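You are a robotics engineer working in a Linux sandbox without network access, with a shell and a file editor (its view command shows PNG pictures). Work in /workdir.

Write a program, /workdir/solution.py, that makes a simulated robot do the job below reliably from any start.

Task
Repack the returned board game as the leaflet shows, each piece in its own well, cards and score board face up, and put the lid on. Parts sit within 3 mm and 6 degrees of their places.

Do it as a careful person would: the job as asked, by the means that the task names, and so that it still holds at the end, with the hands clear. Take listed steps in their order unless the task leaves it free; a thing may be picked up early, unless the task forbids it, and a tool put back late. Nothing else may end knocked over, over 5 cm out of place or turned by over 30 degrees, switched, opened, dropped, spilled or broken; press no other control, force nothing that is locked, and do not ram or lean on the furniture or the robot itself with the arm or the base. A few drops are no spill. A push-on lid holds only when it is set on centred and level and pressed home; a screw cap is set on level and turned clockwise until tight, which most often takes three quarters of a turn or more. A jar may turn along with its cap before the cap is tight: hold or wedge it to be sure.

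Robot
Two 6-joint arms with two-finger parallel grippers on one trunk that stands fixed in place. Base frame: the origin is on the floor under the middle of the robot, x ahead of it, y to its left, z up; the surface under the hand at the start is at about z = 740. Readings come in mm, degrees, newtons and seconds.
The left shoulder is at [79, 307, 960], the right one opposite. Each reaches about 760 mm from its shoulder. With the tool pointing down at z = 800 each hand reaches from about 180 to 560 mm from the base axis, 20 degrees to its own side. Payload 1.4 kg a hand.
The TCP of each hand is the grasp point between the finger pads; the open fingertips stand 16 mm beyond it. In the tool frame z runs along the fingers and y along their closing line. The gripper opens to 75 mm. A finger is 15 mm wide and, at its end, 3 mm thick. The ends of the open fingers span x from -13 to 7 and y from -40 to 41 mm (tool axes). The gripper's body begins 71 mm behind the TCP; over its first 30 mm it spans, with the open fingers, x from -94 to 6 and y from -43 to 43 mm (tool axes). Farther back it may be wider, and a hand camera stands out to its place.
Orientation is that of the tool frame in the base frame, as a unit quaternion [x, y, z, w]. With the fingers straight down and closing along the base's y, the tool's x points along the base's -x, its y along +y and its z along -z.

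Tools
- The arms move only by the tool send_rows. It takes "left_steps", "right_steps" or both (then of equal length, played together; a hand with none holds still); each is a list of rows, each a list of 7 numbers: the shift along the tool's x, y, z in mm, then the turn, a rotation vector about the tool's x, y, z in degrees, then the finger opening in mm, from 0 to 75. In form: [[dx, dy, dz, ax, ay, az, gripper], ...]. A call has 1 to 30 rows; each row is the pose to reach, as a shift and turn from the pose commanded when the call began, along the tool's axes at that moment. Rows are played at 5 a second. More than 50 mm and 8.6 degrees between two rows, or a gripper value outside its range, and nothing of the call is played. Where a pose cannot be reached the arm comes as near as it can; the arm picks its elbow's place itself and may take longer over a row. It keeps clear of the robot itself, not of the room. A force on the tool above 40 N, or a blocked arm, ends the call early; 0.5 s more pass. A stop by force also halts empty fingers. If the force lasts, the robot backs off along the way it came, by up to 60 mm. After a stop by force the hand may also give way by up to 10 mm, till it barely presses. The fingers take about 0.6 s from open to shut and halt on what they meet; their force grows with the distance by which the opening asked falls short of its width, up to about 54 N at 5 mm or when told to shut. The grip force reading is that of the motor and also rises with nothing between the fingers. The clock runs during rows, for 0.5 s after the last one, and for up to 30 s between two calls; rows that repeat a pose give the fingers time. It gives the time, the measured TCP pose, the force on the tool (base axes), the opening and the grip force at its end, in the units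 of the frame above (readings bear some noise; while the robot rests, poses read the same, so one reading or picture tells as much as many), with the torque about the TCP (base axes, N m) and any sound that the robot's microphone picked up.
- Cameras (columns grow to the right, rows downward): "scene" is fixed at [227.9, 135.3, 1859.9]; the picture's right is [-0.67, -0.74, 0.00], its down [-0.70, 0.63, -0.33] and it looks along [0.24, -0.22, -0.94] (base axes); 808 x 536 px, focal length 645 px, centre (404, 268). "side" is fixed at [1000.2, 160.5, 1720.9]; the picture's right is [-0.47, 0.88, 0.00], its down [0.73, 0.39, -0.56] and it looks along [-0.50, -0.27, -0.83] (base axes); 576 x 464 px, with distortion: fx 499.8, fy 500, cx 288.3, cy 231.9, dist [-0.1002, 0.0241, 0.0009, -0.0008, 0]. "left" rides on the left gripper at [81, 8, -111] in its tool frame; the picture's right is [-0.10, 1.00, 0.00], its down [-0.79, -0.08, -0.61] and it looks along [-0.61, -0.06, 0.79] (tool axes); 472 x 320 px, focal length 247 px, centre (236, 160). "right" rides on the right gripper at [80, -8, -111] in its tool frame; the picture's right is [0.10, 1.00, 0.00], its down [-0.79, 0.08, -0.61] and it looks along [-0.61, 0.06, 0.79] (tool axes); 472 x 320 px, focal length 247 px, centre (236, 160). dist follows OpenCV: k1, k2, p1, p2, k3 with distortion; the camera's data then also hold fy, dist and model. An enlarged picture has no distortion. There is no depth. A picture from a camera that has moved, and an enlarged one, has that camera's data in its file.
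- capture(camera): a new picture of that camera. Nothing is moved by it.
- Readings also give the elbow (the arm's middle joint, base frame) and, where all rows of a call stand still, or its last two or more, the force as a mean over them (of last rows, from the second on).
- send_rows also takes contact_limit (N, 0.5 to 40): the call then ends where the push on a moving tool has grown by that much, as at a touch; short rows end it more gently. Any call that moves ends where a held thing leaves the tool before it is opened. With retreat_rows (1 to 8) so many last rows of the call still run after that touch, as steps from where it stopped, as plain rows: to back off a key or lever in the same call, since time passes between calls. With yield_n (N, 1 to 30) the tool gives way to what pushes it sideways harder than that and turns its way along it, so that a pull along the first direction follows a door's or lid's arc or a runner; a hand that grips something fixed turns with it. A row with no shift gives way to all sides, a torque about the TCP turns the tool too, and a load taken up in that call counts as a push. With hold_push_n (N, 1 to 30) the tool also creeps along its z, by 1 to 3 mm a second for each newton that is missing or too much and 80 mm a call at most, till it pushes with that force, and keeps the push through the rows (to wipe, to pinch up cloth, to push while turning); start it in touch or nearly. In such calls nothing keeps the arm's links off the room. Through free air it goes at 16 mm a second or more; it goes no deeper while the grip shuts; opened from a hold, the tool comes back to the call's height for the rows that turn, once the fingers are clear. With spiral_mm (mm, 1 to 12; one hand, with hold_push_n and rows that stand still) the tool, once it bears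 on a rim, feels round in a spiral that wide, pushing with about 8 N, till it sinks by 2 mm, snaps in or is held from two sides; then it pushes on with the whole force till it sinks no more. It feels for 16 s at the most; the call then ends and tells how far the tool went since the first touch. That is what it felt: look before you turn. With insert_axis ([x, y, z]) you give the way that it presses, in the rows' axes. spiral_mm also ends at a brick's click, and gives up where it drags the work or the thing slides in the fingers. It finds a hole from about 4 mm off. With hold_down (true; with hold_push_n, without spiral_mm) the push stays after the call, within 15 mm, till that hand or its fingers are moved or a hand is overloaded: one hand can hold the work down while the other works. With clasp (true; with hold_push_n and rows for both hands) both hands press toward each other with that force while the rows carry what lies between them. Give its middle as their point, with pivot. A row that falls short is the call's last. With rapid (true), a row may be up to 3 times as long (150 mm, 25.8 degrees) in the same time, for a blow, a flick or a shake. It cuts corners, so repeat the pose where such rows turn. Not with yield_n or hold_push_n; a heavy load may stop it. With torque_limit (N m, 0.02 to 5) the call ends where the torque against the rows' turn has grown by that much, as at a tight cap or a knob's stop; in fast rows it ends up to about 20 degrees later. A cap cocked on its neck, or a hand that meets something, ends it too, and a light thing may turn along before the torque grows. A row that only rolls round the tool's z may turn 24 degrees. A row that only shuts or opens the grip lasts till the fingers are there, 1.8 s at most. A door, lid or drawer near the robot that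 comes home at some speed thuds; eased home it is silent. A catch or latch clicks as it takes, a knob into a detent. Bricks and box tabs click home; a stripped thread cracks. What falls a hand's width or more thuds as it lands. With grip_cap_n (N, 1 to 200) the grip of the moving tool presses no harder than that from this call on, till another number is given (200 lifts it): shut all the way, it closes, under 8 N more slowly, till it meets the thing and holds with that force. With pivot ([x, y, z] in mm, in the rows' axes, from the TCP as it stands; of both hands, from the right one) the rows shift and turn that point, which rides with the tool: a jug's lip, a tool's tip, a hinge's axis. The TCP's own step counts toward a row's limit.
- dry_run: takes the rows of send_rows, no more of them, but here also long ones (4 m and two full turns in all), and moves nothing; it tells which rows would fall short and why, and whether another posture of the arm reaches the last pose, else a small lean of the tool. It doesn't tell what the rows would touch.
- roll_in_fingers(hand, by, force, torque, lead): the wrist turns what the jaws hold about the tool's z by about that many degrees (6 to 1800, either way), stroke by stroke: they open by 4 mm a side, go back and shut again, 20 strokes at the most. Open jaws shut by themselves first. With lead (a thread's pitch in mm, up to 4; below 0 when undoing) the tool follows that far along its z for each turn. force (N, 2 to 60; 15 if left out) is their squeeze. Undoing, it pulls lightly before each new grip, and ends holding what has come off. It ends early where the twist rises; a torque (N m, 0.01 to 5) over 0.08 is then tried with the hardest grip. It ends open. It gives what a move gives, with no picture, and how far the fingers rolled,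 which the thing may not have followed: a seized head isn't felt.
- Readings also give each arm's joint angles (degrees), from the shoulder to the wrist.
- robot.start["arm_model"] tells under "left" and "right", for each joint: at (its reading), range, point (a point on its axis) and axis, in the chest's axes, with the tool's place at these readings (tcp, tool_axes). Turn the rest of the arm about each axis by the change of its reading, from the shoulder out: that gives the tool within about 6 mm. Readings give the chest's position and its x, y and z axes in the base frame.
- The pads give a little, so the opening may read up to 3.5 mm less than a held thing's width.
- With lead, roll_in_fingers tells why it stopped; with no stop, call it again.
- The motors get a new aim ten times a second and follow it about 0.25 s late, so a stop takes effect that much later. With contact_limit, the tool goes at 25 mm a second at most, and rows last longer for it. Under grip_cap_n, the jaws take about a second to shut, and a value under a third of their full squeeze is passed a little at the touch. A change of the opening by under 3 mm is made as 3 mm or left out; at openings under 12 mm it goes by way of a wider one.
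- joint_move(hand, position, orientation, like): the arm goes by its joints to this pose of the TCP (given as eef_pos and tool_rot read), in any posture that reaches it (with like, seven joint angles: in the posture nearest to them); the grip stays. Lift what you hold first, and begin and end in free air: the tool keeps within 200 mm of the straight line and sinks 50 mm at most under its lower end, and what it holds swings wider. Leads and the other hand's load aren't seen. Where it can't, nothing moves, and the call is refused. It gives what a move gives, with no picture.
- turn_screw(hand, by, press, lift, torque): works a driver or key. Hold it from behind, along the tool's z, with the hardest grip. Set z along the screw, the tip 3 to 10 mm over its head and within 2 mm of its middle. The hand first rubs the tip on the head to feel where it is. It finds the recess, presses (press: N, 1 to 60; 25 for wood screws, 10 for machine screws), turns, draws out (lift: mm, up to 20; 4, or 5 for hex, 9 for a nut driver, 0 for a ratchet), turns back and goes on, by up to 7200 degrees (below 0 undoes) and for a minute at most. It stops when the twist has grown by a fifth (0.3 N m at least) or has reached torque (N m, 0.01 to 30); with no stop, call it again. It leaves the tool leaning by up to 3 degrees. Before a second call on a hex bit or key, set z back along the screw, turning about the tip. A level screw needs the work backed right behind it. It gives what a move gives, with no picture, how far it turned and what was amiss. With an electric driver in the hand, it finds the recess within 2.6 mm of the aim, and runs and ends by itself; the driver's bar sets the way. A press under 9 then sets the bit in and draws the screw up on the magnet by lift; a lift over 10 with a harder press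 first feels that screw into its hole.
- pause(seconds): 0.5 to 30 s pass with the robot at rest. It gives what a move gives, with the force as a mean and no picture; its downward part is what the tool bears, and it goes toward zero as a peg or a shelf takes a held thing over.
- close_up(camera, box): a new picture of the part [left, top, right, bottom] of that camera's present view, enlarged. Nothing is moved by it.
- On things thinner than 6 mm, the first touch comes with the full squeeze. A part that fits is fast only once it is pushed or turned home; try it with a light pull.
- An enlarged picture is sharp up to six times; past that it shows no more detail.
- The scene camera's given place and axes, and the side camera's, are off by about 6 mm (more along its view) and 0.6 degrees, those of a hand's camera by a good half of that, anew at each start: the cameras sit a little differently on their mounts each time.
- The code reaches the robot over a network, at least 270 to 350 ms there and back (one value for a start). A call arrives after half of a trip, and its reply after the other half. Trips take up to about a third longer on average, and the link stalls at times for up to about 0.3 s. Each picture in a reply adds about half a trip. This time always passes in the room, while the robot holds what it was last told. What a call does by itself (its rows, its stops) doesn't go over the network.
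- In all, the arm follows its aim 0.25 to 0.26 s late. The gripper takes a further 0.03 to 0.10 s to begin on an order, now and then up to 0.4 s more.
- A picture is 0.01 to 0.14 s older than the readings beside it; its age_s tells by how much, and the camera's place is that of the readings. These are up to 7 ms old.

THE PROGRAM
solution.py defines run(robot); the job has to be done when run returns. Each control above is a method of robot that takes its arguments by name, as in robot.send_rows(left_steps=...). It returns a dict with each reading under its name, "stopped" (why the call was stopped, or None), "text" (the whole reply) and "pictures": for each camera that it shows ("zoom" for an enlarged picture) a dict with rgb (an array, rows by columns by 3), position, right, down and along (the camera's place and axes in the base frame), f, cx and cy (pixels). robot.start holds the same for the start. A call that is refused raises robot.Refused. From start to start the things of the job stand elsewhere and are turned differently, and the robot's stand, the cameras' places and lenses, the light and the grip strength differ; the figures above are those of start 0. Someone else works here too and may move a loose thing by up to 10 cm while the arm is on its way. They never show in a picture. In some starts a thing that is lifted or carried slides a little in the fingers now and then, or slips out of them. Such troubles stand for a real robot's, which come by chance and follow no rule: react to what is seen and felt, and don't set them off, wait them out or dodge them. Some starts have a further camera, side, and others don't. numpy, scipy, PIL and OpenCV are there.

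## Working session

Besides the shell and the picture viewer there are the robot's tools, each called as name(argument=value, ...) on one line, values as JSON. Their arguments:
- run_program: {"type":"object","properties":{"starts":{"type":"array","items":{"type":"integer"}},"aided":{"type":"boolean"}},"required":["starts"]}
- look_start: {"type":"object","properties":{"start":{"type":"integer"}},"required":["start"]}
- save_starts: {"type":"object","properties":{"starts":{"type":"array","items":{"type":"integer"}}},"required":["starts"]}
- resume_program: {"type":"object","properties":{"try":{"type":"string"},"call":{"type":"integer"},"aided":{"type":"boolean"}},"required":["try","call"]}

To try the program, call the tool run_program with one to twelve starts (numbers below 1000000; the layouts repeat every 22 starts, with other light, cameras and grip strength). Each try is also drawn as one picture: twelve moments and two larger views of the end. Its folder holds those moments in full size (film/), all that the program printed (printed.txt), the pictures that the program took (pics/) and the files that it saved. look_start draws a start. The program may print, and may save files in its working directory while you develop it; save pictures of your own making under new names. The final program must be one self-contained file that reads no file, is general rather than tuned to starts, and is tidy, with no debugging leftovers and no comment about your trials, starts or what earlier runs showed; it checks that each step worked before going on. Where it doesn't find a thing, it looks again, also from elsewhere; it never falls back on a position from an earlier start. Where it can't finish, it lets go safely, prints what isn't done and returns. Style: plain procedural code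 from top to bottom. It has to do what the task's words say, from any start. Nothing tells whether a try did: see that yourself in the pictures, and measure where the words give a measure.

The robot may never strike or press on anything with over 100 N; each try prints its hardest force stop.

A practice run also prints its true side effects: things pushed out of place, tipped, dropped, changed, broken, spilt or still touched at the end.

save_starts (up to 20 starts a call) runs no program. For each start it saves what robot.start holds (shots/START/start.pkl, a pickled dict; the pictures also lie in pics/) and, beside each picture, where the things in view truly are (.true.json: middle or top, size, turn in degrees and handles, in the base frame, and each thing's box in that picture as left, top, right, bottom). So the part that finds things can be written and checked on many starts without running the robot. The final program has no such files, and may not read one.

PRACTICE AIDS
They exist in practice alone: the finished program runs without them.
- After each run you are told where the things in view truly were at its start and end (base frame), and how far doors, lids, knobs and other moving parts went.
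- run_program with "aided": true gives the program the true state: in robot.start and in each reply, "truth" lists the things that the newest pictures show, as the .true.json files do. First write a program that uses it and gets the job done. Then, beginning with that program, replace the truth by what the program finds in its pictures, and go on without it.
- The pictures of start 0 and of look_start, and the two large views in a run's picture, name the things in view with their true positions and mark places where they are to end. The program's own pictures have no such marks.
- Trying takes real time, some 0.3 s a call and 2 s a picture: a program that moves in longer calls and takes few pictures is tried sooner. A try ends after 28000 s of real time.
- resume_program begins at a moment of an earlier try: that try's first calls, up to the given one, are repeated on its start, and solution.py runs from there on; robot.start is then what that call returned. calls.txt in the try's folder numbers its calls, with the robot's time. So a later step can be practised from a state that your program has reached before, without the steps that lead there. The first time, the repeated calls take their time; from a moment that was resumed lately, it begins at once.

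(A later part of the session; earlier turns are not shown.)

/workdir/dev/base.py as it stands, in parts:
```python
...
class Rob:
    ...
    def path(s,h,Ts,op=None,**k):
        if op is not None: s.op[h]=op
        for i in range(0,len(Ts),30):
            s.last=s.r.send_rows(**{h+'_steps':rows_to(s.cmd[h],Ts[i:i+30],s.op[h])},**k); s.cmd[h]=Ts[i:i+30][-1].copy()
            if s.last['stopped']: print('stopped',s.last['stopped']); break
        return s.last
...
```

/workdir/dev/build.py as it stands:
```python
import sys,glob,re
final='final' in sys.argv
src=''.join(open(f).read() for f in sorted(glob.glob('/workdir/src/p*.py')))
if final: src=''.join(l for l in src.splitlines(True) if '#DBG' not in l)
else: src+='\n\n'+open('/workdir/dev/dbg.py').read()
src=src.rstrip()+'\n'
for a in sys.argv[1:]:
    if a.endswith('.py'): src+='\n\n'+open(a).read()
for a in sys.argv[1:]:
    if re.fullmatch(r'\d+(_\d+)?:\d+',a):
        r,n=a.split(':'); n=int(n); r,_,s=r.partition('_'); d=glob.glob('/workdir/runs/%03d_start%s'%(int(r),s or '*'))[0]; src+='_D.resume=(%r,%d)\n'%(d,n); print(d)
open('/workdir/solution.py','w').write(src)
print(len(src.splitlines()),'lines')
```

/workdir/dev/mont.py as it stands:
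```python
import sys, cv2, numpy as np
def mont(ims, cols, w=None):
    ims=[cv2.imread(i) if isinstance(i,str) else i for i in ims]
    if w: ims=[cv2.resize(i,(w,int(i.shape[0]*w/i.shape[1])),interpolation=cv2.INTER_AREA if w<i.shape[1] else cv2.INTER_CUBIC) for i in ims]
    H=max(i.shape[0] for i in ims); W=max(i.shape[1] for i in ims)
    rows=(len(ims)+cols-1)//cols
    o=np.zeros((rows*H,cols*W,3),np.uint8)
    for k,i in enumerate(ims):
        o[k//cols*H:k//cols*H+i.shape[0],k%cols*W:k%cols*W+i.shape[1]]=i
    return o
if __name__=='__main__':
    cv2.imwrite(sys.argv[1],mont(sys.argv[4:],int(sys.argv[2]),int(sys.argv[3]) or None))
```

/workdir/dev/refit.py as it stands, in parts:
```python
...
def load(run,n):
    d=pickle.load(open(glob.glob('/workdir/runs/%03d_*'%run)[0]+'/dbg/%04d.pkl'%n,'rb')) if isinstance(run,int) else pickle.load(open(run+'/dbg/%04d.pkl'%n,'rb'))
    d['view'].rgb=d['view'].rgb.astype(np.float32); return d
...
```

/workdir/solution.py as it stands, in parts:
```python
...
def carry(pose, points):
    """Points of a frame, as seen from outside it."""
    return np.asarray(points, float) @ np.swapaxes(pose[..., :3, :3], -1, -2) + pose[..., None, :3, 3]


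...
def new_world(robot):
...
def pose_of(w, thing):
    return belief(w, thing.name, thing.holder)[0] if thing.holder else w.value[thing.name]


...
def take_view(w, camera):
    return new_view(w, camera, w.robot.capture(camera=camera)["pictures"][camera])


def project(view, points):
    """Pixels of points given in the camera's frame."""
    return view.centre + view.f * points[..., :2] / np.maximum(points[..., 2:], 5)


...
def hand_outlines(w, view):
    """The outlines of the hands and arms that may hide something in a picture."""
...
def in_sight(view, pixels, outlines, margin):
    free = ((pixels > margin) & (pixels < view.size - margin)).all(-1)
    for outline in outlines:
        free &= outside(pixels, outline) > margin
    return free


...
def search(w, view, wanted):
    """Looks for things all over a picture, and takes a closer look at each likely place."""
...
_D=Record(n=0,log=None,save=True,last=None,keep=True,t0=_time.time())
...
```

```bash
cd /workdir && ls shots | wc -l; ls shots | sort -n | tail -3; cat dev/fake.py dev/base.py; grep -l "fake" dev/*.py; cat dev/vis0.py | head -50
```

```text
40
37
38
39
"""planning-only test: things are teleported"""
import sys,pickle,time; sys.path[:0]=['/workdir','/workdir/dev']
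from solution import *
import solution as S, lay
from mont import mont
S._D.save=False
class Fake:
    def __init__(s,st): s.start=st
def world(s,rng=None):
    st=pickle.load(open(f'/workdir/shots/{s%22}/start.pkl','rb')); w=new_world(Fake(st)); L=list(lay.LAY[s%22]); w.leaflet=pickle.load(open('/workdir/dev/leaflets.pkl','rb'))[s%22]
    for t in w.things:
        key=t.name.split()[-1]; x=[x for x in L if x['name'].endswith(key)][0]; L.remove(x)
        j=np.random.default_rng(s*99+len(L)).uniform(-1,1,3)*(7,7,3)*(s>=22); suppose(w,t,on_table(*(x['centre'][:2]+j[:2]),(x['yaw']+j[2])*DEG)@t.rests[0],flat_spread(1,1))
    return w
log=[]
def tilt(T): return '%+d'%(np.degrees(np.arcsin(-T[2,0])))
def pick_up(w,h,p,g):
    c,P=way_to_thing(w,h,p,pose_of(w,p),g); log.append('%s:%s%s'%(p.name[:3],h[0],tilt(P@g[0]))); p.g=g
def put_down(w,p,P): log.append('>'+'^'*int(round(tipping(p,P,pose_of(w,p))/1.57))); suppose(w,p,P,flat_spread(1,1))
def insert(w,p): p.packed=True; follow_box(w)
S.see_held=S.inspect=S.check_board=lambda *a:0
def drag_box(w,way,h,g): log.append('DRAG%s%d'%(h[0],len(way))); suppose(w,w.box,way[-1],flat_spread(1,1))
def lift_lid_on(w,t): log.append('LID %.1f %s'%(clasp_plan(w,pose_of(w,w.lid))[0],list(t.values()))); w.lid.packed=True
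class Pulled(Exception): pass
_dp=S.dragging_plan
def dp(w,t,way,g,s=0):
    r=_dp(w,t,way,g,s)
    if r: suppose(w,t,way[r[2]-1],flat_spread(1,1)); follow_box(w); log.append('DRAG-%s-%s%d%s'%(t.name[:5] if g[1] or g[2] else 'shove',r[0][0],r[2],'s'*bool(s))+('(%d,%d,%d)'%(*way[r[2]-1][:2,3],yaw_of(way[r[2]-1])/DEG) if t is w.lid else '')); raise Pulled
    return r
S.pick_up,S.put_down,S.insert,S.lift_lid_on,S.press_lid,S.dragging_plan=pick_up,put_down,insert,lift_lid_on,(lambda w:0),dp
if __name__=='__main__':
  for s in map(int,sys.argv[1:]):
    w=world(s); log.clear(); t0=time.time()
    try:
        for k in range(40):
            try: next_step(w)
            except Pulled: pass
            if w.lid.packed: break
        else: log.append('LOOP')
    except Trouble as e: log.append('TROUBLE '+str(e))
    print(s,'%.0fs'%(time.time()-t0),pose_of(w,w.box)[:2,3].round(),' '.join(log).replace(' >','>')[:420],flush=True)
import numpy as np, cv2, pickle, time
from scipy.spatial.transform import Rotation as Rot
np.set_printoptions(precision=2,suppress=True,linewidth=170)
SIDE={'left':1.0,'right':-1.0}
def rx(a): c,s=np.cos(a),np.sin(a); return np.array([[1,0,0],[0,c,-s],[0,s,c]])
def ry(a): c,s=np.cos(a),np.sin(a); return np.array([[c,0,s],[0,1,0],[-s,0,c]])
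def rz(a): c,s=np.cos(a),np.sin(a); return np.array([[c,-s,0],[s,c,0],[0,0,1]])
def pose(R=np.eye(3),p=(0,0,0)):
    T=np.eye(4); T[:3,:3]=R; T[:3,3]=p; return T
def inv(T): return pose(T[:3,:3].T,-T[:3,:3].T@T[:3,3])
def rv(R): return cv2.Rodrigues(np.ascontiguousarray(R))[0].ravel()
def rm(v): return cv2.Rodrigues(np.asarray(v,float))[0]
DOWN=np.diag([-1.,1,-1])
LO=np.radians([-148,-88,2,-88,2,-118]); HI=np.radians([173,118,175,88,178,118])
def frames(h,q):
    s=SIDE[h]
    F=[pose(rz(-s*q[0]),(60,300*s,960))]
    F.append(F[-1]@pose(ry(q[1]),(20,0,0)))
    F.append(F[-1]@pose(ry(q[2]-np.pi/2),(0,0,264)))
    F.append(F[-1]@pose(ry(q[3]-np.pi/2),(245,0,60)))
    F.append(F[-1]@pose(rx(s*(q[4]-np.pi/2)),(0,0,-74)))
    F.append(F[-1]@pose(rz(s*q[5]),(0,0,0)))
    F.append(F[-1]@pose(DOWN,(-44,0,-166.3)))
    return F
def fk(h,q): return frames(h,q)[-1]
def ik(h,T):
    s=SIDE[h]; R=T[:3,:3]@DOWN
    w=T[:3,3]-R@np.array([-44,0,-166.3])-np.array([60,300*s,960])
    az=np.arctan2(w[1],w[0])
    M=rz(-az)@R
    b=np.arcsin(np.clip(-M[1,2],-1,1)); a=np.arctan2(M[0,2],M[2,2]); c=np.arctan2(M[1,0],M[1,1])
    r=np.hypot(w[0],w[1])-20+74*np.sin(a); z=w[2]+74*np.cos(a)
    L1,L2=264,np.hypot(245,60); d=np.hypot(r,z)
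    ce=(d*d-L1*L1-L2*L2)/(2*L1*L2)
    if abs(ce)>1: return None
    e=np.arccos(ce); q1=np.arctan2(r,z)-np.arctan2(L2*np.sin(e),L1+L2*np.cos(e))
    q2=e+np.arctan2(60,245)
    return np.array([-s*az,q1,q2,a+np.pi-q1-q2,np.pi/2+s*b,s*c])
def reading(r,h): return pose(Rot.from_quat(r[h+'_tool_rot']).as_matrix(),r[h+'_eef_pos'])
def joints(r,h): return np.radians(np.delete(r[h+'_joint angles'],2))
def rows_to(C,Ts,op):
    out=[]
    for T in Ts:
        D=inv(C)@T; out.append([*map(float,D[:3,3]),*map(float,np.degrees(rv(D[:3,:3]))),float(op)])
    return out
def line(A,B,mm=40,deg=8):
    v=rv(A[:3,:3].T@B[:3,:3]); n=int(max(1,np.ceil(np.linalg.norm(B[:3,3]-A[:3,3])/mm),np.ceil(np.degrees(np.linalg.norm(v))/deg)))
    return [pose(A[:3,:3]@rm(v*i/n),A[:3,3]+(B[:3,3]-A[:3,3])*i/n) for i in range(1,n+1)]
class Rob:
    def __init__(s,robot):
        s.r=robot; s.last=robot.start; s.cmd={h:reading(robot.start,h) for h in SIDE}; s.op={h:75. for h in SIDE}; s.log=[]
    def jm(s,h,T):
        s.last=s.r.joint_move(hand=h,position=T[:3,3].tolist(),orientation=Rot.from_matrix(T[:3,:3]).as_quat().tolist()); s.cmd[h]=T.copy(); return s.last
    def path(s,h,Ts,op=None,**k):
        if op is not None: s.op[h]=op
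        for i in range(0,len(Ts),30):
            s.last=s.r.send_rows(**{h+'_steps':rows_to(s.cmd[h],Ts[i:i+30],s.op[h])},**k); s.cmd[h]=Ts[i:i+30][-1].copy()
            if s.last['stopped']: print('stopped',s.last['stopped']); break
        return s.last
    def go(s,h,T,op=None,mm=40,hold=0,**k): return s.path(h,line(s.cmd[h],T,mm)+[T]*hold,op,**k)
    def pic(s,c): return s.r.capture(camera=c)['pictures'][c]
    def zoom(s,c,b): return s.r.close_up(camera=c,box=[float(x) for x in b])['pictures']['zoom']
def proj(c,P):
    d=np.asarray(P,float)-c['position']; z=d@c['along']
    return np.stack([c['cx']+c['f']*(d@c['right'])/z,c['cy']+c['f']*(d@c['down'])/z],-1)
def park(h): return fk(h,np.radians([-80,-5,100,85,90,0]))
def truth(r,name): return [t for t in r['truth'] if name in t['name']]
dev/tt.py
from base import *
def campose(c): return pose(np.stack([c['right'],c['down'],c['along']],1)@np.eye(3),c['position'])
def ortho(T):
    u,_,vt=np.linalg.svd(T[:3,:3]); return pose(u@vt,T[:3,3])
def ap(T,P): return np.asarray(P,float)@T[:3,:3].T+T[:3,3]
def ex(d): return pose(rm(d[3:]),d[:3])
def lg(T): return np.r_[T[:3,3],rv(T[:3,:3])]
def pix(c,Pc): return np.stack([c['cx']+c['f']*Pc[...,0]/Pc[...,2],c['cy']+c['f']*Pc[...,1]/Pc[...,2]],-1)
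G=dict(ztop=22.,wall=2.,cardx0=-64,cardx1=14,cardy=32,tubx=78,tuby=32,timx=62,timy=-17,diex0=46,diex1=82,diey=-50,px0=-85,px1=-54,px2=-23,px3=8,py=-43,gap=1.2)
def seg(a,b,n,step=3):
    a,b=np.array(a,float),np.array(b,float); L=np.linalg.norm(b-a); k=max(2,int(L/step+.37)); t=(np.arange(k)+.5)/k
    t=(1.5+t*(L-3))/L
    return np.c_[a+t[:,None]*(b-a),np.tile(n,(k,1))]
def rectangle(x,y,z,hx,hy,step=3):
    return np.vstack([seg((x+hx,y-hy,z),(x+hx,y+hy,z),(1,0,0),step),seg((x-hx,y-hy,z),(x-hx,y+hy,z),(-1,0,0),step),seg((x-hx,y+hy,z),(x+hx,y+hy,z),(0,1,0),step),seg((x-hx,y-hy,z),(x+hx,y-hy,z),(0,-1,0),step)])
def circle(x,y,z,r,k):
    a=np.arange(k)*2*np.pi/k; n=np.c_[np.cos(a),np.sin(a),0*a]; return np.c_[n*r+[x,y,z],n]
def boxmodel(g=G):
    z=g['ztop']; e=g['gap']; w=g['wall']
    W=[rectangle(g['cardx0'],g['cardy'],z,33+e,22.5+e,4),rectangle(g['cardx1'],g['cardy'],z,33+e,22.5+e,4),circle(g['tubx'],g['tuby'],z,18+e,36),rectangle(g['timx'],g['timy'],z,35+e,11+e,4)]
    W+=[rectangle(g['diex%d'%i],g['diey'],z,9+e,9+e) for i in (0,1)]+[circle(g['px%d'%i],g['py'],z,9+e,24) for i in range(4)]
    W=np.vstack(W)
    parts=[(W,0),(rectangle(0,0,z,110-w,75-w,4),1),(rectangle(0,0,48,110-w,75-w,4),2),(rectangle(0,0,48,110,75,4),3),(rectangle(0,0,0,110,75,4),4)]
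    return np.vstack([p for p,k in parts]),np.concatenate([np.full(len(p),k) for p,k in parts])
CUE=np.array([[.5,.5,0],[-.8,0,.3],[-.8,0,.3],[.7,.3,-.6],[.7,.3,-.8]])
def hits(P,C,lo,hi):
    d=C-P; d=np.where(np.abs(d)<1e-9,1e-9,d); a=(np.array(lo)-P)/d; b=(np.array(hi)-P)/d
    t0=np.minimum(a,b).max(1); t1=np.maximum(a,b).min(1); return (t1>np.maximum(t0,0))&(t0<1)
def boxvis(M,K,C):
    P,N=M[:,:3],M[:,3:]; out=((C-P)*N).sum(1)>0
    v=np.where((K==1)|(K==3),~out,np.where(K==0,True,out))
    t=(48-P[:,2])/(C[2]-P[:,2]); X=P+t[:,None]*(C-P)
    v&=(K>1)|((np.abs(X[:,0])<107)&(np.abs(X[:,1])<72))
    for s in (1,-1):
        for lo,hi in (((101,1,22.5),(107,63,46)),((90,1,22.5),(107,6.5,46)),((90,57.5,22.5),(107,63,46))):
            l,h=np.array(lo,float),np.array(hi,float)
            if s<0: l[0],h[0]=-hi[0],-lo[0]
            v&=(K>1)|~hits(P,C,l,h)
    # the rim seen against the insert only where insert lies behind it
    t=(22-P[:,2])/(P[:,2]-C[2]); X=P+t[:,None]*(P-C)
    v&=(K!=2)|((np.abs(X[:,0])<106)&(np.abs(X[:,1])<71))
    return v
def fingers(op):
    out=[]
    for s in (1,-1):
        V=[(x,s*(op/2+y),z) for x,z,t in ((1,17,3),(-5,17,3),(7,8,4),(-14,8,5),(7,-50,19),(7,-75,19),(-97,-68,19),(-97,-80,19)) for y in (-1,t)]
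        out.append(np.array(V,float))
    out.append(np.array([(x,y,z) for x in (-100,8) for y in (-62,62) for z in (-70,-110)],float))
    return out
def handmask(c,Tct,op,grow=4):
```

save_starts(starts=[1000,1001,1002,1003,1004,1005,1006,1007,1008,1009,1010,1011,1012,1013,1014,1015,1016,1017,1018,1019])

```text
shots/1000: start.pkl, pics/000_scene.true.json, pics/000_right.true.json, pics/000_left.true.json, pics/000_side.true.json
shots/1001: start.pkl, pics/000_scene.true.json, pics/000_right.true.json, pics/000_left.true.json, pics/000_side.true.json
shots/1002: start.pkl, pics/000_scene.true.json, pics/000_right.true.json, pics/000_left.true.json, pics/000_side.true.json
shots/1003: start.pkl, pics/000_scene.true.json, pics/000_right.true.json, pics/000_left.true.json, pics/000_side.true.json
shots/1004: start.pkl, pics/000_scene.true.json, pics/000_right.true.json, pics/000_left.true.json, pics/000_side.true.json
shots/1005: start.pkl, pics/000_scene.true.json, pics/000_right.true.json, pics/000_left.true.json, pics/000_side.true.json
shots/1006: start.pkl, pics/000_scene.true.json, pics/000_right.true.json, pics/000_left.true.json, pics/000_side.true.json
shots/1007: start.pkl, pics/000_scene.true.json, pics/000_right.true.json, pics/000_left.true.json, pics/000_side.true.json
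shots/1008: start.pkl, pics/000_scene.true.json, pics/000_right.true.json, pics/000_left.true.json, pics/000_side.true.json
shots/1009: start.pkl, pics/000_scene.true.json, pics/000_right.true.json, pics/000_left.true.json, pics/000_side.true.json
shots/1010: start.pkl, pics/000_scene.true.json, pics/000_right.true.json, pics/000_left.true.json, pics/000_side.true.json
shots/1011: start.pkl, pics/000_scene.true.json, pics/000_right.true.json, pics/000_left.true.json, pics/000_side.true.json
shots/1012: start.pkl, pics/000_scene.true.json, pics/000_right.true.json, pics/000_left.true.json, pics/000_side.true.json
shots/1013: start.pkl, pics/000_scene.true.json, pics/000_right.true.json, pics/000_left.true.json, pics/000_side.true.json
shots/1014: start.pkl, pics/000_scene.true.json, pics/000_right.true.json, pics/000_left.true.json, pics/000_side.true.json
shots/1015: start.pkl, pics/000_scene.true.json, pics/000_right.true.json, pics/000_left.true.json, pics/000_side.true.json
shots/1016: start.pkl, pics/000_scene.true.json, pics/000_right.true.json, pics/000_left.true.json, pics/000_side.true.json
shots/1017: start.pkl, pics/000_scene.true.json, pics/000_right.true.json, pics/000_left.true.json, pics/000_side.true.json
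shots/1018: start.pkl, pics/000_scene.true.json, pics/000_right.true.json, pics/000_left.true.json, pics/000_side.true.json
shots/1019: start.pkl, pics/000_scene.true.json, pics/000_right.true.json, pics/000_left.true.json, pics/000_side.true.json
```

```bash
cd /workdir && cat > dev/sweep.py <<'EOF'
import sys,pickle,time; sys.path[:0]=['/workdir']; sys.path.append('/workdir/dev')
from solution import *
import solution as S, lay
S._D.save=False
S.dbg_fit=lambda *a:0
class Fake:
    def __init__(s,st): s.start=st
    def capture(s,camera): return s.start
    def close_up(s,camera,box):
        p=dict(s.start['pictures'][camera]); H,W=p['rgb'].shape[:2]; k=W/(box[2]-box[0])
        M=np.array([[k,0,(0.5-box[0])*k-.5],[0,k,(0.5-box[1])*k-.5]])
        p['rgb']=cv2.warpAffine(np.asarray(p['rgb']),M,(W,H),flags=cv2.INTER_CUBIC,borderMode=cv2.BORDER_REPLICATE)
        p['f']*=k; p['cx']=(p['cx']-box[0])*k; p['cy']=(p['cy']-box[1])*k
        return {'pictures':{'zoom':p}}
for s in range(*map(int,sys.argv[1:])):
    st=pickle.load(open(f'/workdir/shots/{s}/start.pkl','rb')); w=new_world(Fake(st)); t0=time.time()
    w.overview=take_view(w,'scene'); search(w,w.overview,w.things)
    L=lay.LAY[s%22]; out=[]
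    for t in w.things:
        key=t.name.split()[-1]; c=[x for x in L if x['name'].endswith(key)]
        if t.found:
            d=min(norm(np.array(x['centre'])[:2]-pose_of(w,t)[:2,3]) for x in c)
            if d>38 or pose_of(w,t)[2,2]<.9: out.append('FALSE %s %s'%(t.name,pose_of(w,t)[:3,3].round()))
        else:
            hid=[not in_sight(w.overview,project(w.overview,carry(inv(w.value['scene']),np.array([x['centre']],float))),hand_outlines(w,w.overview),3+t.size.max()/4)[0] for x in c]
            if not any(hid): out.append('miss '+t.name)
    if out: print(s,out,flush=True)
EOF
(python dev/sweep.py 1000 1010 & python dev/sweep.py 1010 1020; wait; python dev/sweep.py 0 20 & python dev/sweep.py 20 40; wait) 2>&1 | tail -40
```

```text
1019 ['miss purple card pack', 'miss tub', 'miss timer', 'miss first die', 'miss second die']
1009 ['miss first die', 'miss second die']
0 ['miss purple card pack', 'miss timer', 'miss first die', 'miss second die']
20 ['miss orange card pack', 'miss purple card pack', 'miss timer', 'miss first die', 'miss second die']
1 ['miss lid', 'miss tub', 'miss yellow pawn']
21 ['miss timer', 'miss first die', 'miss second die']
2 ['miss orange card pack', 'miss first die', 'miss second die']
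22 ['miss purple card pack', 'miss tub', 'miss timer']
3 ['FALSE timer [348. 207. 751.]', 'miss second die']
23 ['miss lid', 'miss tub', 'miss first die', 'miss second die', 'miss yellow pawn']
4 ['miss orange card pack', 'miss purple card pack', 'miss timer', 'miss first die', 'miss second die', 'miss red pawn']
25 ['miss purple card pack', 'miss first die', 'miss second die', 'miss red pawn']
5 ['miss purple card pack', 'miss timer', 'miss first die', 'miss second die']
26 ['miss orange card pack']
6 ['miss first die', 'miss second die', 'miss red pawn']
27 ['miss timer', 'miss second die']
7 ['miss purple card pack', 'miss timer', 'miss first die', 'miss second die']
28 ['miss purple card pack', 'miss timer', 'miss first die', 'miss second die', 'miss yellow pawn']
8 ['FALSE orange card pack [ 641. -385.  749.]', 'miss tub', 'miss timer', 'miss first die', 'miss second die', 'miss red pawn', 'miss blue pawn', 'miss yellow pawn']
29 ['miss second die']
9 ['miss tub', 'miss timer', 'miss first die', 'miss second die']
30 ['miss first die', 'miss second die']
10 ['miss orange card pack', 'miss timer', 'miss first die', 'miss second die', 'miss yellow pawn']
31 ['miss timer']
11 ['miss orange card pack', 'miss purple card pack', 'FALSE timer [330.  97. 751.]', 'miss first die', 'miss second die', 'miss green pawn', 'miss red pawn']
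32 ['miss purple card pack', 'miss tub', 'miss timer', 'miss first die', 'miss second die']
12 ['miss orange card pack', 'miss tub', 'miss timer', 'miss first die', 'miss second die', 'miss red pawn']
33 ['miss orange card pack', 'miss purple card pack', 'miss tub', 'miss timer', 'miss first die', 'miss second die', 'miss red pawn']
34 ['miss purple card pack', 'miss tub', 'miss timer', 'miss first die', 'miss second die']
13 ['miss tub', 'miss timer', 'miss first die', 'miss second die', 'miss red pawn', 'miss yellow pawn']
14 ['miss first die', 'miss second die']
35 ['miss purple card pack', 'miss first die', 'miss second die', 'FALSE yellow pawn [407. 169. 748.]']
15 ['miss first die', 'miss second die']
16 ['miss orange card pack', 'miss purple card pack', 'miss tub', 'miss timer', 'miss first die', 'miss second die']
37 ['FALSE timer [611. 374. 775.]']
17 ['miss first die', 'miss second die', 'miss red pawn']
38 ['miss first die', 'miss second die', 'miss yellow pawn']
18 ['miss first die', 'miss second die']
39 ['miss first die', 'miss second die', 'miss yellow pawn']
19 ['miss timer', 'miss first die', 'miss second die', 'miss red pawn']
```

```bash
cd /workdir && sed -i 's/search(w,w.overview,w.things)/big=[w.box,w.lid,w.pieces[-1]]; search(w,w.overview,big)/; s/for t in w.things:/for t in big:/' dev/sweep.py && (python dev/sweep.py 1000 1020 & python dev/sweep.py 0 20; wait; python dev/sweep.py 20 40) 2>&1 | tail -30
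```

```text
1 ['miss lid']
1013 ['miss lid']
23 ['miss lid']
```

```bash
cd /workdir && python dev/build.py && wc -l solution.py && python -c "import ast;ast.parse(open('solution.py').read())" && ls runs | tail -5
```

```text
2643 lines
2643 solution.py
062_start142
063_start139
064_start137
065_start139
066_start137
```

run_program(starts=[143,144,145,146,147,148,149,150,151,152,153,155])

```text
start 143: the program ran to its end; ended at 1093 s after 637 calls; force stops 0; side effects: none; picture: runs/068_start143/film.png
truly, at the start (base frame, mm): blue game box middle [519.0, 119.0, 764.0], turned 2.0 degrees; game pawn middle [366.0, 105.0, 756.0], turned 101.0 degrees; game pawn middle [590.0, 290.0, 756.0], turned -174.0 degrees; game pawn middle [364.0, 143.0, 756.0], turned -118.0 degrees; game pawn middle [507.0, 432.0, 756.0], turned -82.0 degrees; game die middle [524.0, -22.0, 749.0], turned -171.0 degrees; game die middle [464.0, 2.0, 749.0], turned -99.0 degrees; sand timer middle [663.0, 184.0, 775.0], turned 65.0 degrees; token tub middle [390.0, 310.0, 753.0], turned 86.0 degrees; card pack middle [650.0, 384.0, 749.0], turned 179.0 degrees; card pack middle [691.0, 298.0, 749.0], turned 170.0 degrees; score board middle [460.0, -99.0, 746.0], turned -166.0 degrees; picture lid middle [588.0, -320.0, 756.0], turned -93.0 degrees
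truly, at the end (base frame, mm): blue game box middle [315.0, 36.0, 764.0], turned -89.0 degrees; game pawn middle [272.0, 120.0, 761.0], turned 57.0 degrees; game pawn middle [271.0, 90.0, 761.0], turned -70.0 degrees; game pawn middle [271.0, 59.0, 761.0], turned 168.0 degrees; game die middle [266.0, -47.0, 762.0], turned -91.0 degrees; game die middle [266.0, -11.0, 762.0], turned -180.0 degrees; sand timer middle [298.0, -27.0, 761.0], turned -179.0 degrees; card pack middle [346.0, 100.0, 763.0], turned 91.0 degrees; card pack middle [347.0, 22.0, 763.0], turned 91.0 degrees; score board middle [346.0, 37.0, 778.0], turned -89.0 degrees; picture lid middle [316.0, 36.0, 774.0], turned -89.0 degrees
The game is packed and its lid is on.

start 144: the program ran to its end; ended at 495 s after 291 calls; force stops 0; side effects: game die1 is still touched; picture: runs/068_start144/film.png
truly, at the start (base frame, mm): blue game box middle [384.0, -11.0, 764.0], turned 166.0 degrees; game pawn middle [658.0, 312.0, 756.0], turned -109.0 degrees; game pawn middle [647.0, 402.0, 756.0], turned 10.0 degrees; game pawn middle [334.0, 135.0, 756.0], turned -88.0 degrees; game pawn middle [682.0, 173.0, 756.0], turned -10.0 degrees; game die middle [594.0, -136.0, 749.0], turned -51.0 degrees; game die middle [643.0, -12.0, 749.0], turned 161.0 degrees; sand timer middle [458.0, 416.0, 775.0], turned 70.0 degrees; token tub middle [486.0, 240.0, 753.0], turned 27.0 degrees; card pack middle [568.0, 125.0, 749.0], turned 174.0 degrees; card pack middle [456.0, 333.0, 749.0], turned 114.0 degrees; score board middle [408.0, -259.0, 746.0], turned -114.0 degrees; picture lid middle [586.0, -282.0, 756.0], turned 87.0 degrees
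truly, at the end (base frame, mm): blue game box middle [312.0, -42.0, 764.0], turned 91.0 degrees; game pawn middle [658.0, 312.0, 756.0], turned -109.0 degrees; game pawn middle [647.0, 402.0, 756.0], turned 10.0 degrees; game pawn middle [334.0, 135.0, 756.0], turned -88.0 degrees; game pawn middle [682.0, 173.0, 756.0], turned -10.0 degrees; game die middle [319.0, -417.0, 880.0], turned -114.0 degrees; game die middle [643.0, -12.0, 749.0], turned 161.0 degrees; sand timer middle [329.0, 21.0, 761.0], turned -179.0 degrees; token tub middle [277.0, 36.0, 759.0], turned -152.0 degrees; card pack middle [280.0, -106.0, 763.0], turned 91.0 degrees; card pack middle [280.0, -29.0, 763.0], turned 91.0 degrees; score board middle [408.0, -259.0, 746.0], turned -114.0 degrees; picture lid middle [586.0, -282.0, 756.0], turned 87.0 degrees
Trouble: the first die is not held so that it can go into its well.
Trouble: there is no place to put the first die down.
Trouble: there is no place to put the first die down.
Trouble: there is no place to put the first die down.
Trouble: there is no place to put the first die down.
Trouble: there is no place to put the first die down.
Trouble: there is no place to put the first die down.
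Not done: first die, second die, green pawn, red pawn, blue pawn, yellow pawn, score board, lid.

start 145: the program ran to its end; ended at 780 s after 405 calls; force stops 0; side effects: none; picture: runs/068_start145/film.png
truly, at the start (base frame, mm): blue game box middle [462.0, -28.0, 764.0], turned 171.0 degrees; game pawn middle [633.0, 381.0, 756.0], turned -45.0 degrees; game pawn middle [542.0, 225.0, 756.0], turned -154.0 degrees; game pawn middle [425.0, 259.0, 756.0], turned -142.0 degrees; game pawn middle [406.0, 158.0, 756.0], turned 103.0 degrees; game die middle [640.0, -109.0, 749.0], turned -4.0 degrees; game die middle [682.0, -57.0, 749.0], turned 174.0 degrees; sand timer middle [361.0, 328.0, 775.0], turned -15.0 degrees; token tub middle [773.0, 262.0, 753.0], turned -39.0 degrees; card pack middle [273.0, 272.0, 749.0], turned 94.0 degrees; card pack middle [502.0, 112.0, 749.0], turned -9.0 degrees; score board middle [349.0, -289.0, 746.0], turned -64.0 degrees; picture lid middle [587.0, -359.0, 756.0], turned -83.0 degrees
truly, at the end (base frame, mm): blue game box middle [462.0, -28.0, 764.0], turned 171.0 degrees; game pawn middle [633.0, 381.0, 756.0], turned -45.0 degrees; game pawn middle [542.0, 225.0, 756.0], turned -154.0 degrees; game pawn middle [425.0, 259.0, 756.0], turned -142.0 degrees; game pawn middle [406.0, 158.0, 756.0], turned 103.0 degrees; game die middle [640.0, -109.0, 749.0], turned -4.0 degrees; game die middle [682.0, -57.0, 749.0], turned 174.0 degrees; sand timer middle [361.0, 328.0, 775.0], turned -15.0 degrees; token tub middle [773.0, 262.0, 753.0], turned -39.0 degrees; card pack middle [273.0, 272.0, 749.0], turned 94.0 degrees; card pack middle [502.0, 112.0, 749.0], turned -9.0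 degrees; score board middle [349.0, -289.0, 746.0], turned -64.0 degrees; picture lid middle [587.0, -359.0, 756.0], turned -83.0 degrees
Trouble: not found: first die, second die.
Trouble: not found: second die.
Trouble: not found: second die.
Not done: orange card pack, purple card pack, tub, timer, first die, second die, green pawn, red pawn, blue pawn, yellow pawn, score board, lid.

start 146: the program ran to its end; ended at 1286 s after 720 calls; force stops 0; side effects: none; picture: runs/068_start146/film.png
truly, at the start (base frame, mm): blue game box middle [589.0, 152.0, 764.0], turned 100.0 degrees; game pawn middle [673.0, 381.0, 756.0], turned -62.0 degrees; game pawn middle [456.0, 195.0, 756.0], turned 31.0 degrees; game pawn middle [373.0, 149.0, 756.0], turned -9.0 degrees; game pawn middle [582.0, 348.0, 756.0], turned -161.0 degrees; game die middle [446.0, 537.0, 749.0], turned 12.0 degrees; game die middle [398.0, 268.0, 749.0], turned -174.0 degrees; sand timer middle [483.0, 360.0, 775.0], turned -108.0 degrees; token tub middle [464.0, 412.0, 753.0], turned 169.0 degrees; card pack middle [403.0, 79.0, 749.0], turned -110.0 degrees; card pack middle [297.0, 512.0, 749.0], turned 40.0 degrees; score board middle [290.0, -63.0, 746.0], turned -75.0 degrees; picture lid middle [562.0, -166.0, 756.0], turned -83.0 degrees
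truly, at the end (base frame, mm): blue game box middle [317.0, -5.0, 764.0], turned -91.0 degrees; game pawn middle [274.0, 81.0, 761.0], turned -5.0 degrees; game pawn middle [275.0, 49.0, 761.0], turned -136.0 degrees; game pawn middle [275.0, 19.0, 761.0], turned -69.0 degrees; game pawn middle [273.0, -12.0, 761.0], turned 141.0 degrees; game die middle [266.0, -85.0, 762.0], turned -91.0 degrees; game die middle [266.0, -50.0, 762.0], turned -91.0 degrees; sand timer middle [299.0, -67.0, 761.0], turned -1.0 degrees; token tub middle [347.0, -82.0, 759.0], turned -42.0 degrees; card pack middle [349.0, 59.0, 763.0], turned -91.0 degrees; card pack middle [349.0, -20.0, 763.0], turned -90.0 degrees; score board middle [348.0, -4.0, 778.0], turned -90.0 degrees; picture lid middle [317.0, -4.0, 774.0], turned -91.0 degrees
Trouble: the yellow pawn is not seen in the fingers.
The game is packed and its lid is on.

start 147: the program ran to its end; ended at 1052 s after 655 calls; force stops 0; side effects: none; picture: runs/068_start147/film.png
truly, at the start (base frame, mm): blue game box middle [426.0, 55.0, 764.0], turned 19.0 degrees; game pawn middle [626.0, 378.0, 756.0], turned -77.0 degrees; game pawn middle [688.0, 9.0, 756.0], turned 32.0 degrees; game pawn middle [550.0, 434.0, 756.0], turned -61.0 degrees; game pawn middle [533.0, 495.0, 756.0], turned -56.0 degrees; game die middle [420.0, 500.0, 749.0], turned 169.0 degrees; game die middle [494.0, 234.0, 749.0], turned 2.0 degrees; sand timer middle [577.0, 326.0, 775.0], turned -13.0 degrees; token tub middle [372.0, 233.0, 753.0], turned -123.0 degrees; card pack middle [569.0, 212.0, 749.0], turned -85.0 degrees; card pack middle [489.0, 363.0, 749.0], turned 55.0 degrees; score board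 middle [436.0, -228.0, 746.0], turned -95.0 degrees; picture lid middle [600.0, -310.0, 756.0], turned 91.0 degrees
truly, at the end (base frame, mm): blue game box middle [310.0, -6.0, 764.0], turned 89.0 degrees; game pawn middle [351.0, -93.0, 761.0], turned -94.0 degrees; game pawn middle [351.0, -60.0, 761.0], turned -74.0 degrees; game pawn middle [352.0, -30.0, 761.0], turned -76.0 degrees; game pawn middle [352.0, 1.0, 761.0], turned 79.0 degrees; game die middle [361.0, 75.0, 762.0], turned -2.0 degrees; sand timer middle [328.0, 56.0, 761.0], turned -1.0 degrees; token tub middle [278.0, 74.0, 759.0], turned 133.0 degrees; card pack middle [276.0, -69.0, 763.0], turned -91.0 degrees; card pack middle [277.0, 9.0, 763.0], turned -91.0 degrees; score board middle [278.0, -6.0, 778.0], turned 89.0 degrees; picture lid middle [310.0, -7.0, 774.0], turned 89.0 degrees
The game is packed and its lid is on.

start 148: the program ran to its end; ended at 1220 s after 755 calls; force stops 0; side effects: none; picture: runs/068_start148/film.png
truly, at the start (base frame, mm): blue game box middle [450.0, -35.0, 764.0], turned -144.0 degrees; game pawn middle [664.0, 83.0, 756.0], turned 70.0 degrees; game pawn middle [414.0, -206.0, 756.0], turned 125.0 degrees; game pawn middle [262.0, 66.0, 756.0], turned -75.0 degrees; game pawn middle [483.0, 129.0, 756.0], turned -15.0 degrees; game die middle [641.0, -65.0, 749.0], turned 82.0 degrees; game die middle [753.0, 172.0, 749.0], turned 48.0 degrees; sand timer middle [640.0, 377.0, 775.0], turned -121.0 degrees; token tub middle [411.0, 186.0, 753.0], turned -132.0 degrees; card pack middle [477.0, 348.0, 749.0], turned 139.0 degrees; card pack middle [572.0, 203.0, 749.0], turned -31.0 degrees; score board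 middle [429.0, -398.0, 746.0], turned 92.0 degrees; picture lid middle [575.0, -357.0, 756.0], turned -102.0 degrees
truly, at the end (base frame, mm): blue game box middle [311.0, -8.0, 764.0], turned -90.0 degrees; game pawn middle [268.0, 77.0, 761.0], turned 114.0 degrees; game pawn middle [267.0, 46.0, 761.0], turned -145.0 degrees; game pawn middle [267.0, 15.0, 761.0], turned -148.0 degrees; game pawn middle [268.0, -17.0, 761.0], turned -148.0 degrees; game die middle [260.0, -90.0, 762.0], turned 180.0 degrees; game die middle [261.0, -54.0, 762.0], turned 89.0 degrees; sand timer middle [293.0, -70.0, 761.0], turned 0.0 degrees; token tub middle [341.0, -87.0, 759.0], turned -133.0 degrees; card pack middle [342.0, 55.0, 763.0], turned 90.0 degrees; card pack middle [342.0, -23.0, 763.0], turned -90.0 degrees; score board middle [343.0, -9.0, 778.0], turned -90.0 degrees; picture lid middle [312.0, -8.0, 774.0], turned -90.0 degrees
The game is packed and its lid is on.

start 149: the program ran to its end; ended at 382 s after 235 calls; force stops 0; side effects: none; picture: runs/068_start149/film.png
truly, at the start (base frame, mm): blue game box middle [367.0, -106.0, 764.0], turned -176.0 degrees; game pawn middle [371.0, 91.0, 756.0], turned 12.0 degrees; game pawn middle [485.0, 182.0, 756.0], turned -90.0 degrees; game pawn middle [510.0, 400.0, 756.0], turned 33.0 degrees; game pawn middle [688.0, 314.0, 756.0], turned 107.0 degrees; game die middle [581.0, 435.0, 749.0], turned -102.0 degrees; game die middle [417.0, 312.0, 749.0], turned 108.0 degrees; sand timer middle [347.0, 47.0, 775.0], turned 155.0 degrees; token tub middle [547.0, 64.0, 753.0], turned -79.0 degrees; card pack middle [629.0, -71.0, 749.0], turned 77.0 degrees; card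 pack middle [639.0, 141.0, 749.0], turned 46.0 degrees; score board middle [607.0, -209.0, 746.0], turned -17.0 degrees; picture lid middle [589.0, -393.0, 756.0], turned -165.0 degrees
truly, at the end (base frame, mm): blue game box middle [367.0, -106.0, 764.0], turned -176.0 degrees; game pawn middle [371.0, 91.0, 756.0], turned 12.0 degrees; game pawn middle [485.0, 182.0, 756.0], turned -90.0 degrees; game pawn middle [510.0, 400.0, 756.0], turned 33.0 degrees; game pawn middle [688.0, 314.0, 756.0], turned 107.0 degrees; game die middle [581.0, 435.0, 749.0], turned -102.0 degrees; game die middle [417.0, 312.0, 749.0], turned 108.0 degrees; sand timer middle [347.0, 47.0, 775.0], turned 155.0 degrees; token tub middle [547.0, 64.0, 753.0], turned -79.0 degrees; card pack middle [629.0, -71.0, 749.0], turned 77.0 degrees; card pack middle [639.0, 141.0, 749.0], turned 46.0 degrees; score board middle [607.0, -209.0, 746.0], turned -17.0 degrees; picture lid middle [589.0, -393.0, 756.0], turned -165.0 degrees
Trouble: not found: box.
Trouble: the box is not where it was.
Trouble: the box is not where it was.
Trouble: the box is not where it was.
Trouble: the box is not where it was.
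Not done: orange card pack, purple card pack, tub, timer, first die, second die, green pawn, red pawn, blue pawn, yellow pawn, score board, lid.

start 150: the program ran to its end; ended at 984 s after 611 calls; force stops 0; side effects: none; picture: runs/068_start150/film.png
truly, at the start (base frame, mm): blue game box middle [413.0, -59.0, 764.0], turned 11.0 degrees; game pawn middle [515.0, 105.0, 756.0], turned 36.0 degrees; game pawn middle [640.0, 43.0, 756.0], turned -170.0 degrees; game pawn middle [314.0, 286.0, 756.0], turned 8.0 degrees; game pawn middle [532.0, 294.0, 756.0], turned 124.0 degrees; game die middle [387.0, 75.0, 749.0], turned 54.0 degrees; game die middle [575.0, 146.0, 749.0], turned 41.0 degrees; sand timer middle [479.0, 172.0, 775.0], turned -115.0 degrees; token tub middle [491.0, 373.0, 753.0], turned -122.0 degrees; card pack middle [389.0, 200.0, 749.0], turned -171.0 degrees; card pack middle [653.0, 286.0, 749.0], turned 153.0 degrees; score board middle [363.0, -389.0, 746.0], turned 156.0 degrees; picture lid middle [572.0, -299.0, 756.0], turned -86.0 degrees
truly, at the end (base frame, mm): blue game box middle [319.0, -84.0, 764.0], turned -90.0 degrees; game pawn middle [275.0, 2.0, 761.0], turned -98.0 degrees; game pawn middle [277.0, -30.0, 761.0], turned 116.0 degrees; game pawn middle [276.0, -60.0, 761.0], turned -65.0 degrees; game pawn middle [276.0, -91.0, 761.0], turned -25.0 degrees; game die middle [269.0, -167.0, 762.0], turned -90.0 degrees; game die middle [270.0, -129.0, 762.0], turned 0.0 degrees; sand timer middle [303.0, -146.0, 761.0], turned 0.0 degrees; token tub middle [352.0, -161.0, 759.0], turned 152.0 degrees; card pack middle [351.0, -19.0, 763.0], turned 91.0 degrees; card pack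 middle [351.0, -97.0, 763.0], turned 91.0 degrees; score board middle [350.0, -85.0, 778.0], turned -90.0 degrees; picture lid middle [320.0, -84.0, 774.0], turned -89.0 degrees
The game is packed and its lid is on.

start 151: the program ran to its end; ended at 992 s after 577 calls; force stops 0; side effects: none; picture: runs/068_start151/film.png
truly, at the start (base frame, mm): blue game box middle [339.0, -118.0, 764.0], turned -173.0 degrees; game pawn middle [448.0, 172.0, 756.0], turned -150.0 degrees; game pawn middle [597.0, 327.0, 756.0], turned -147.0 degrees; game pawn middle [444.0, 124.0, 756.0], turned 117.0 degrees; game pawn middle [396.0, 225.0, 756.0], turned 13.0 degrees; game die middle [548.0, 208.0, 749.0], turned 66.0 degrees; game die middle [376.0, 41.0, 749.0], turned 79.0 degrees; sand timer middle [533.0, 57.0, 775.0], turned 150.0 degrees; token tub middle [510.0, -24.0, 753.0], turned -28.0 degrees; card pack middle [607.0, 10.0, 749.0], turned 171.0 degrees; card pack middle [599.0, -144.0, 749.0], turned -172.0 degrees; score board middle [519.0, -262.0, 746.0], turned -171.0 degrees; picture lid middle [652.0, -454.0, 756.0], turned -85.0 degrees
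truly, at the end (base frame, mm): blue game box middle [323.0, -5.0, 764.0], turned -88.0 degrees; game pawn middle [276.0, 79.0, 761.0], turned 92.0 degrees; game pawn middle [277.0, 49.0, 761.0], turned 140.0 degrees; game pawn middle [279.0, 17.0, 761.0], turned 30.0 degrees; game die middle [275.0, -89.0, 762.0], turned -179.0 degrees; game die middle [274.0, -52.0, 762.0], turned 2.0 degrees; sand timer middle [308.0, -67.0, 761.0], turned -178.0 degrees; token tub middle [358.0, -83.0, 759.0], turned 155.0 degrees; card pack middle [352.0, 60.0, 763.0], turned 93.0 degrees; card pack middle [355.0, -18.0, 763.0], turned -88.0 degrees; score board middle [353.0, -4.0, 778.0], turned -88.0 degrees; picture lid middle [324.0, -5.0, 774.0], turned -88.0 degrees
The game is packed and its lid is on.

start 152: the program ran to its end; ended at 1108 s after 679 calls; force stops 0; side effects: none; picture: runs/068_start152/film.png
truly, at the start (base frame, mm): blue game box middle [497.0, -126.0, 764.0], turned -97.0 degrees; game pawn middle [543.0, 265.0, 756.0], turned 65.0 degrees; game pawn middle [359.0, -109.0, 756.0], turned -5.0 degrees; game pawn middle [550.0, 44.0, 756.0], turned -62.0 degrees; game pawn middle [664.0, -131.0, 756.0], turned -86.0 degrees; game die middle [432.0, 60.0, 749.0], turned -1.0 degrees; game die middle [362.0, -2.0, 749.0], turned -43.0 degrees; sand timer middle [581.0, 162.0, 775.0], turned 119.0 degrees; token tub middle [672.0, -77.0, 753.0], turned 64.0 degrees; card pack middle [482.0, 131.0, 749.0], turned 116.0 degrees; card pack middle [476.0, 330.0, 749.0], turned -108.0 degrees; score board middle [347.0, -256.0, 746.0], turned 80.0 degrees; picture lid middle [606.0, -475.0, 756.0], turned -90.0 degrees
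truly, at the end (base frame, mm): blue game box middle [311.0, -1.0, 764.0], turned -89.0 degrees; game pawn middle [268.0, 83.0, 761.0], turned -84.0 degrees; game pawn middle [266.0, 52.0, 761.0], turned 68.0 degrees; game pawn middle [267.0, 22.0, 761.0], turned 103.0 degrees; game pawn middle [267.0, -10.0, 761.0], turned -128.0 degrees; game die middle [262.0, -84.0, 762.0], turned 91.0 degrees; game die middle [261.0, -47.0, 762.0], turned -179.0 degrees; sand timer middle [295.0, -64.0, 761.0], turned -180.0 degrees; token tub middle [345.0, -79.0, 759.0], turned -28.0 degrees; card pack middle [342.0, 63.0, 763.0], turned 91.0 degrees; card pack middle [343.0, -15.0, 763.0], turned 91.0 degrees; score board middle [342.0, -1.0, 778.0], turned -89.0 degrees; picture lid middle [311.0, -1.0, 774.0], turned -89.0 degrees
The game is packed and its lid is on.

start 153: the program ran to its end; ended at 1255 s after 748 calls; force stops 0; side effects: none; picture: runs/068_start153/film.png
truly, at the start (base frame, mm): blue game box middle [612.0, -71.0, 764.0], turned 108.0 degrees; game pawn middle [563.0, 271.0, 756.0], turned -51.0 degrees; game pawn middle [342.0, 261.0, 756.0], turned -71.0 degrees; game pawn middle [571.0, 193.0, 756.0], turned -146.0 degrees; game pawn middle [428.0, -125.0, 756.0], turned -142.0 degrees; game die middle [523.0, 240.0, 749.0], turned -137.0 degrees; game die middle [422.0, 60.0, 749.0], turned 156.0 degrees; sand timer middle [631.0, 289.0, 775.0], turned -141.0 degrees; token tub middle [514.0, 333.0, 753.0], turned -103.0 degrees; card pack middle [713.0, 303.0, 749.0], turned 139.0 degrees; card pack middle [543.0, 432.0, 749.0], turned 86.0 degrees; score board middle [309.0, -149.0, 746.0], turned 77.0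 degrees; picture lid middle [572.0, -397.0, 756.0], turned -85.0 degrees
truly, at the end (base frame, mm): blue game box middle [318.0, -3.0, 764.0], turned -88.0 degrees; game pawn middle [270.0, 81.0, 761.0], turned 133.0 degrees; game pawn middle [272.0, 50.0, 761.0], turned -128.0 degrees; game pawn middle [273.0, 19.0, 761.0], turned 68.0 degrees; game pawn middle [275.0, -14.0, 761.0], turned -68.0 degrees; game die middle [270.0, -87.0, 762.0], turned -177.0 degrees; game die middle [268.0, -50.0, 762.0], turned 92.0 degrees; sand timer middle [302.0, -66.0, 761.0], turned -179.0 degrees; token tub middle [351.0, -78.0, 759.0], turned -116.0 degrees; card pack middle [347.0, 63.0, 763.0], turned 93.0 degrees; card pack middle [350.0, -15.0, 763.0], turned 92.0 degrees; score board middle [350.0, -2.0, 778.0], turned -88.0 degrees; picture lid middle [318.0, -3.0, 774.0], turned -88.0 degrees
Trouble: the score board does not lie within its fence.
The game is packed and its lid is on.

start 155: the program ran to its end; ended at 1173 s after 682 calls; force stops 0; side effects: none; picture: runs/068_start155/film.png
truly, at the start (base frame, mm): blue game box middle [589.0, -67.0, 764.0], turned 178.0 degrees; game pawn middle [493.0, 323.0, 756.0], turned -146.0 degrees; game pawn middle [466.0, 66.0, 756.0], turned -167.0 degrees; game pawn middle [551.0, 192.0, 756.0], turned -96.0 degrees; game pawn middle [425.0, 7.0, 756.0], turned 152.0 degrees; game die middle [361.0, -154.0, 749.0], turned -4.0 degrees; game die middle [425.0, -74.0, 749.0], turned -136.0 degrees; sand timer middle [475.0, 167.0, 775.0], turned -161.0 degrees; token tub middle [577.0, 66.0, 753.0], turned 150.0 degrees; card pack middle [542.0, 437.0, 749.0], turned -44.0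 degrees; card pack middle [428.0, 227.0, 749.0], turned -173.0 degrees; score board middle [455.0, -331.0, 746.0], turned 73.0 degrees; picture lid middle [681.0, -441.0, 756.0], turned -60.0 degrees
truly, at the end (base frame, mm): blue game box middle [319.0, -8.0, 764.0], turned -89.0 degrees; game pawn middle [274.0, 78.0, 761.0], turned 95.0 degrees; game pawn middle [274.0, 47.0, 761.0], turned 75.0 degrees; game pawn middle [274.0, 15.0, 761.0], turned 100.0 degrees; game pawn middle [275.0, -16.0, 761.0], turned 93.0 degrees; game die middle [268.0, -91.0, 762.0], turned 1.0 degrees; game die middle [269.0, -54.0, 762.0], turned -90.0 degrees; token tub middle [350.0, -87.0, 759.0], turned -32.0 degrees; card pack middle [350.0, 56.0, 763.0], turned 91.0 degrees; picture lid middle [320.0, -8.0, 774.0], turned -89.0 degrees
Trouble: a way leads out of reach.
The game is packed and its lid is on.
```

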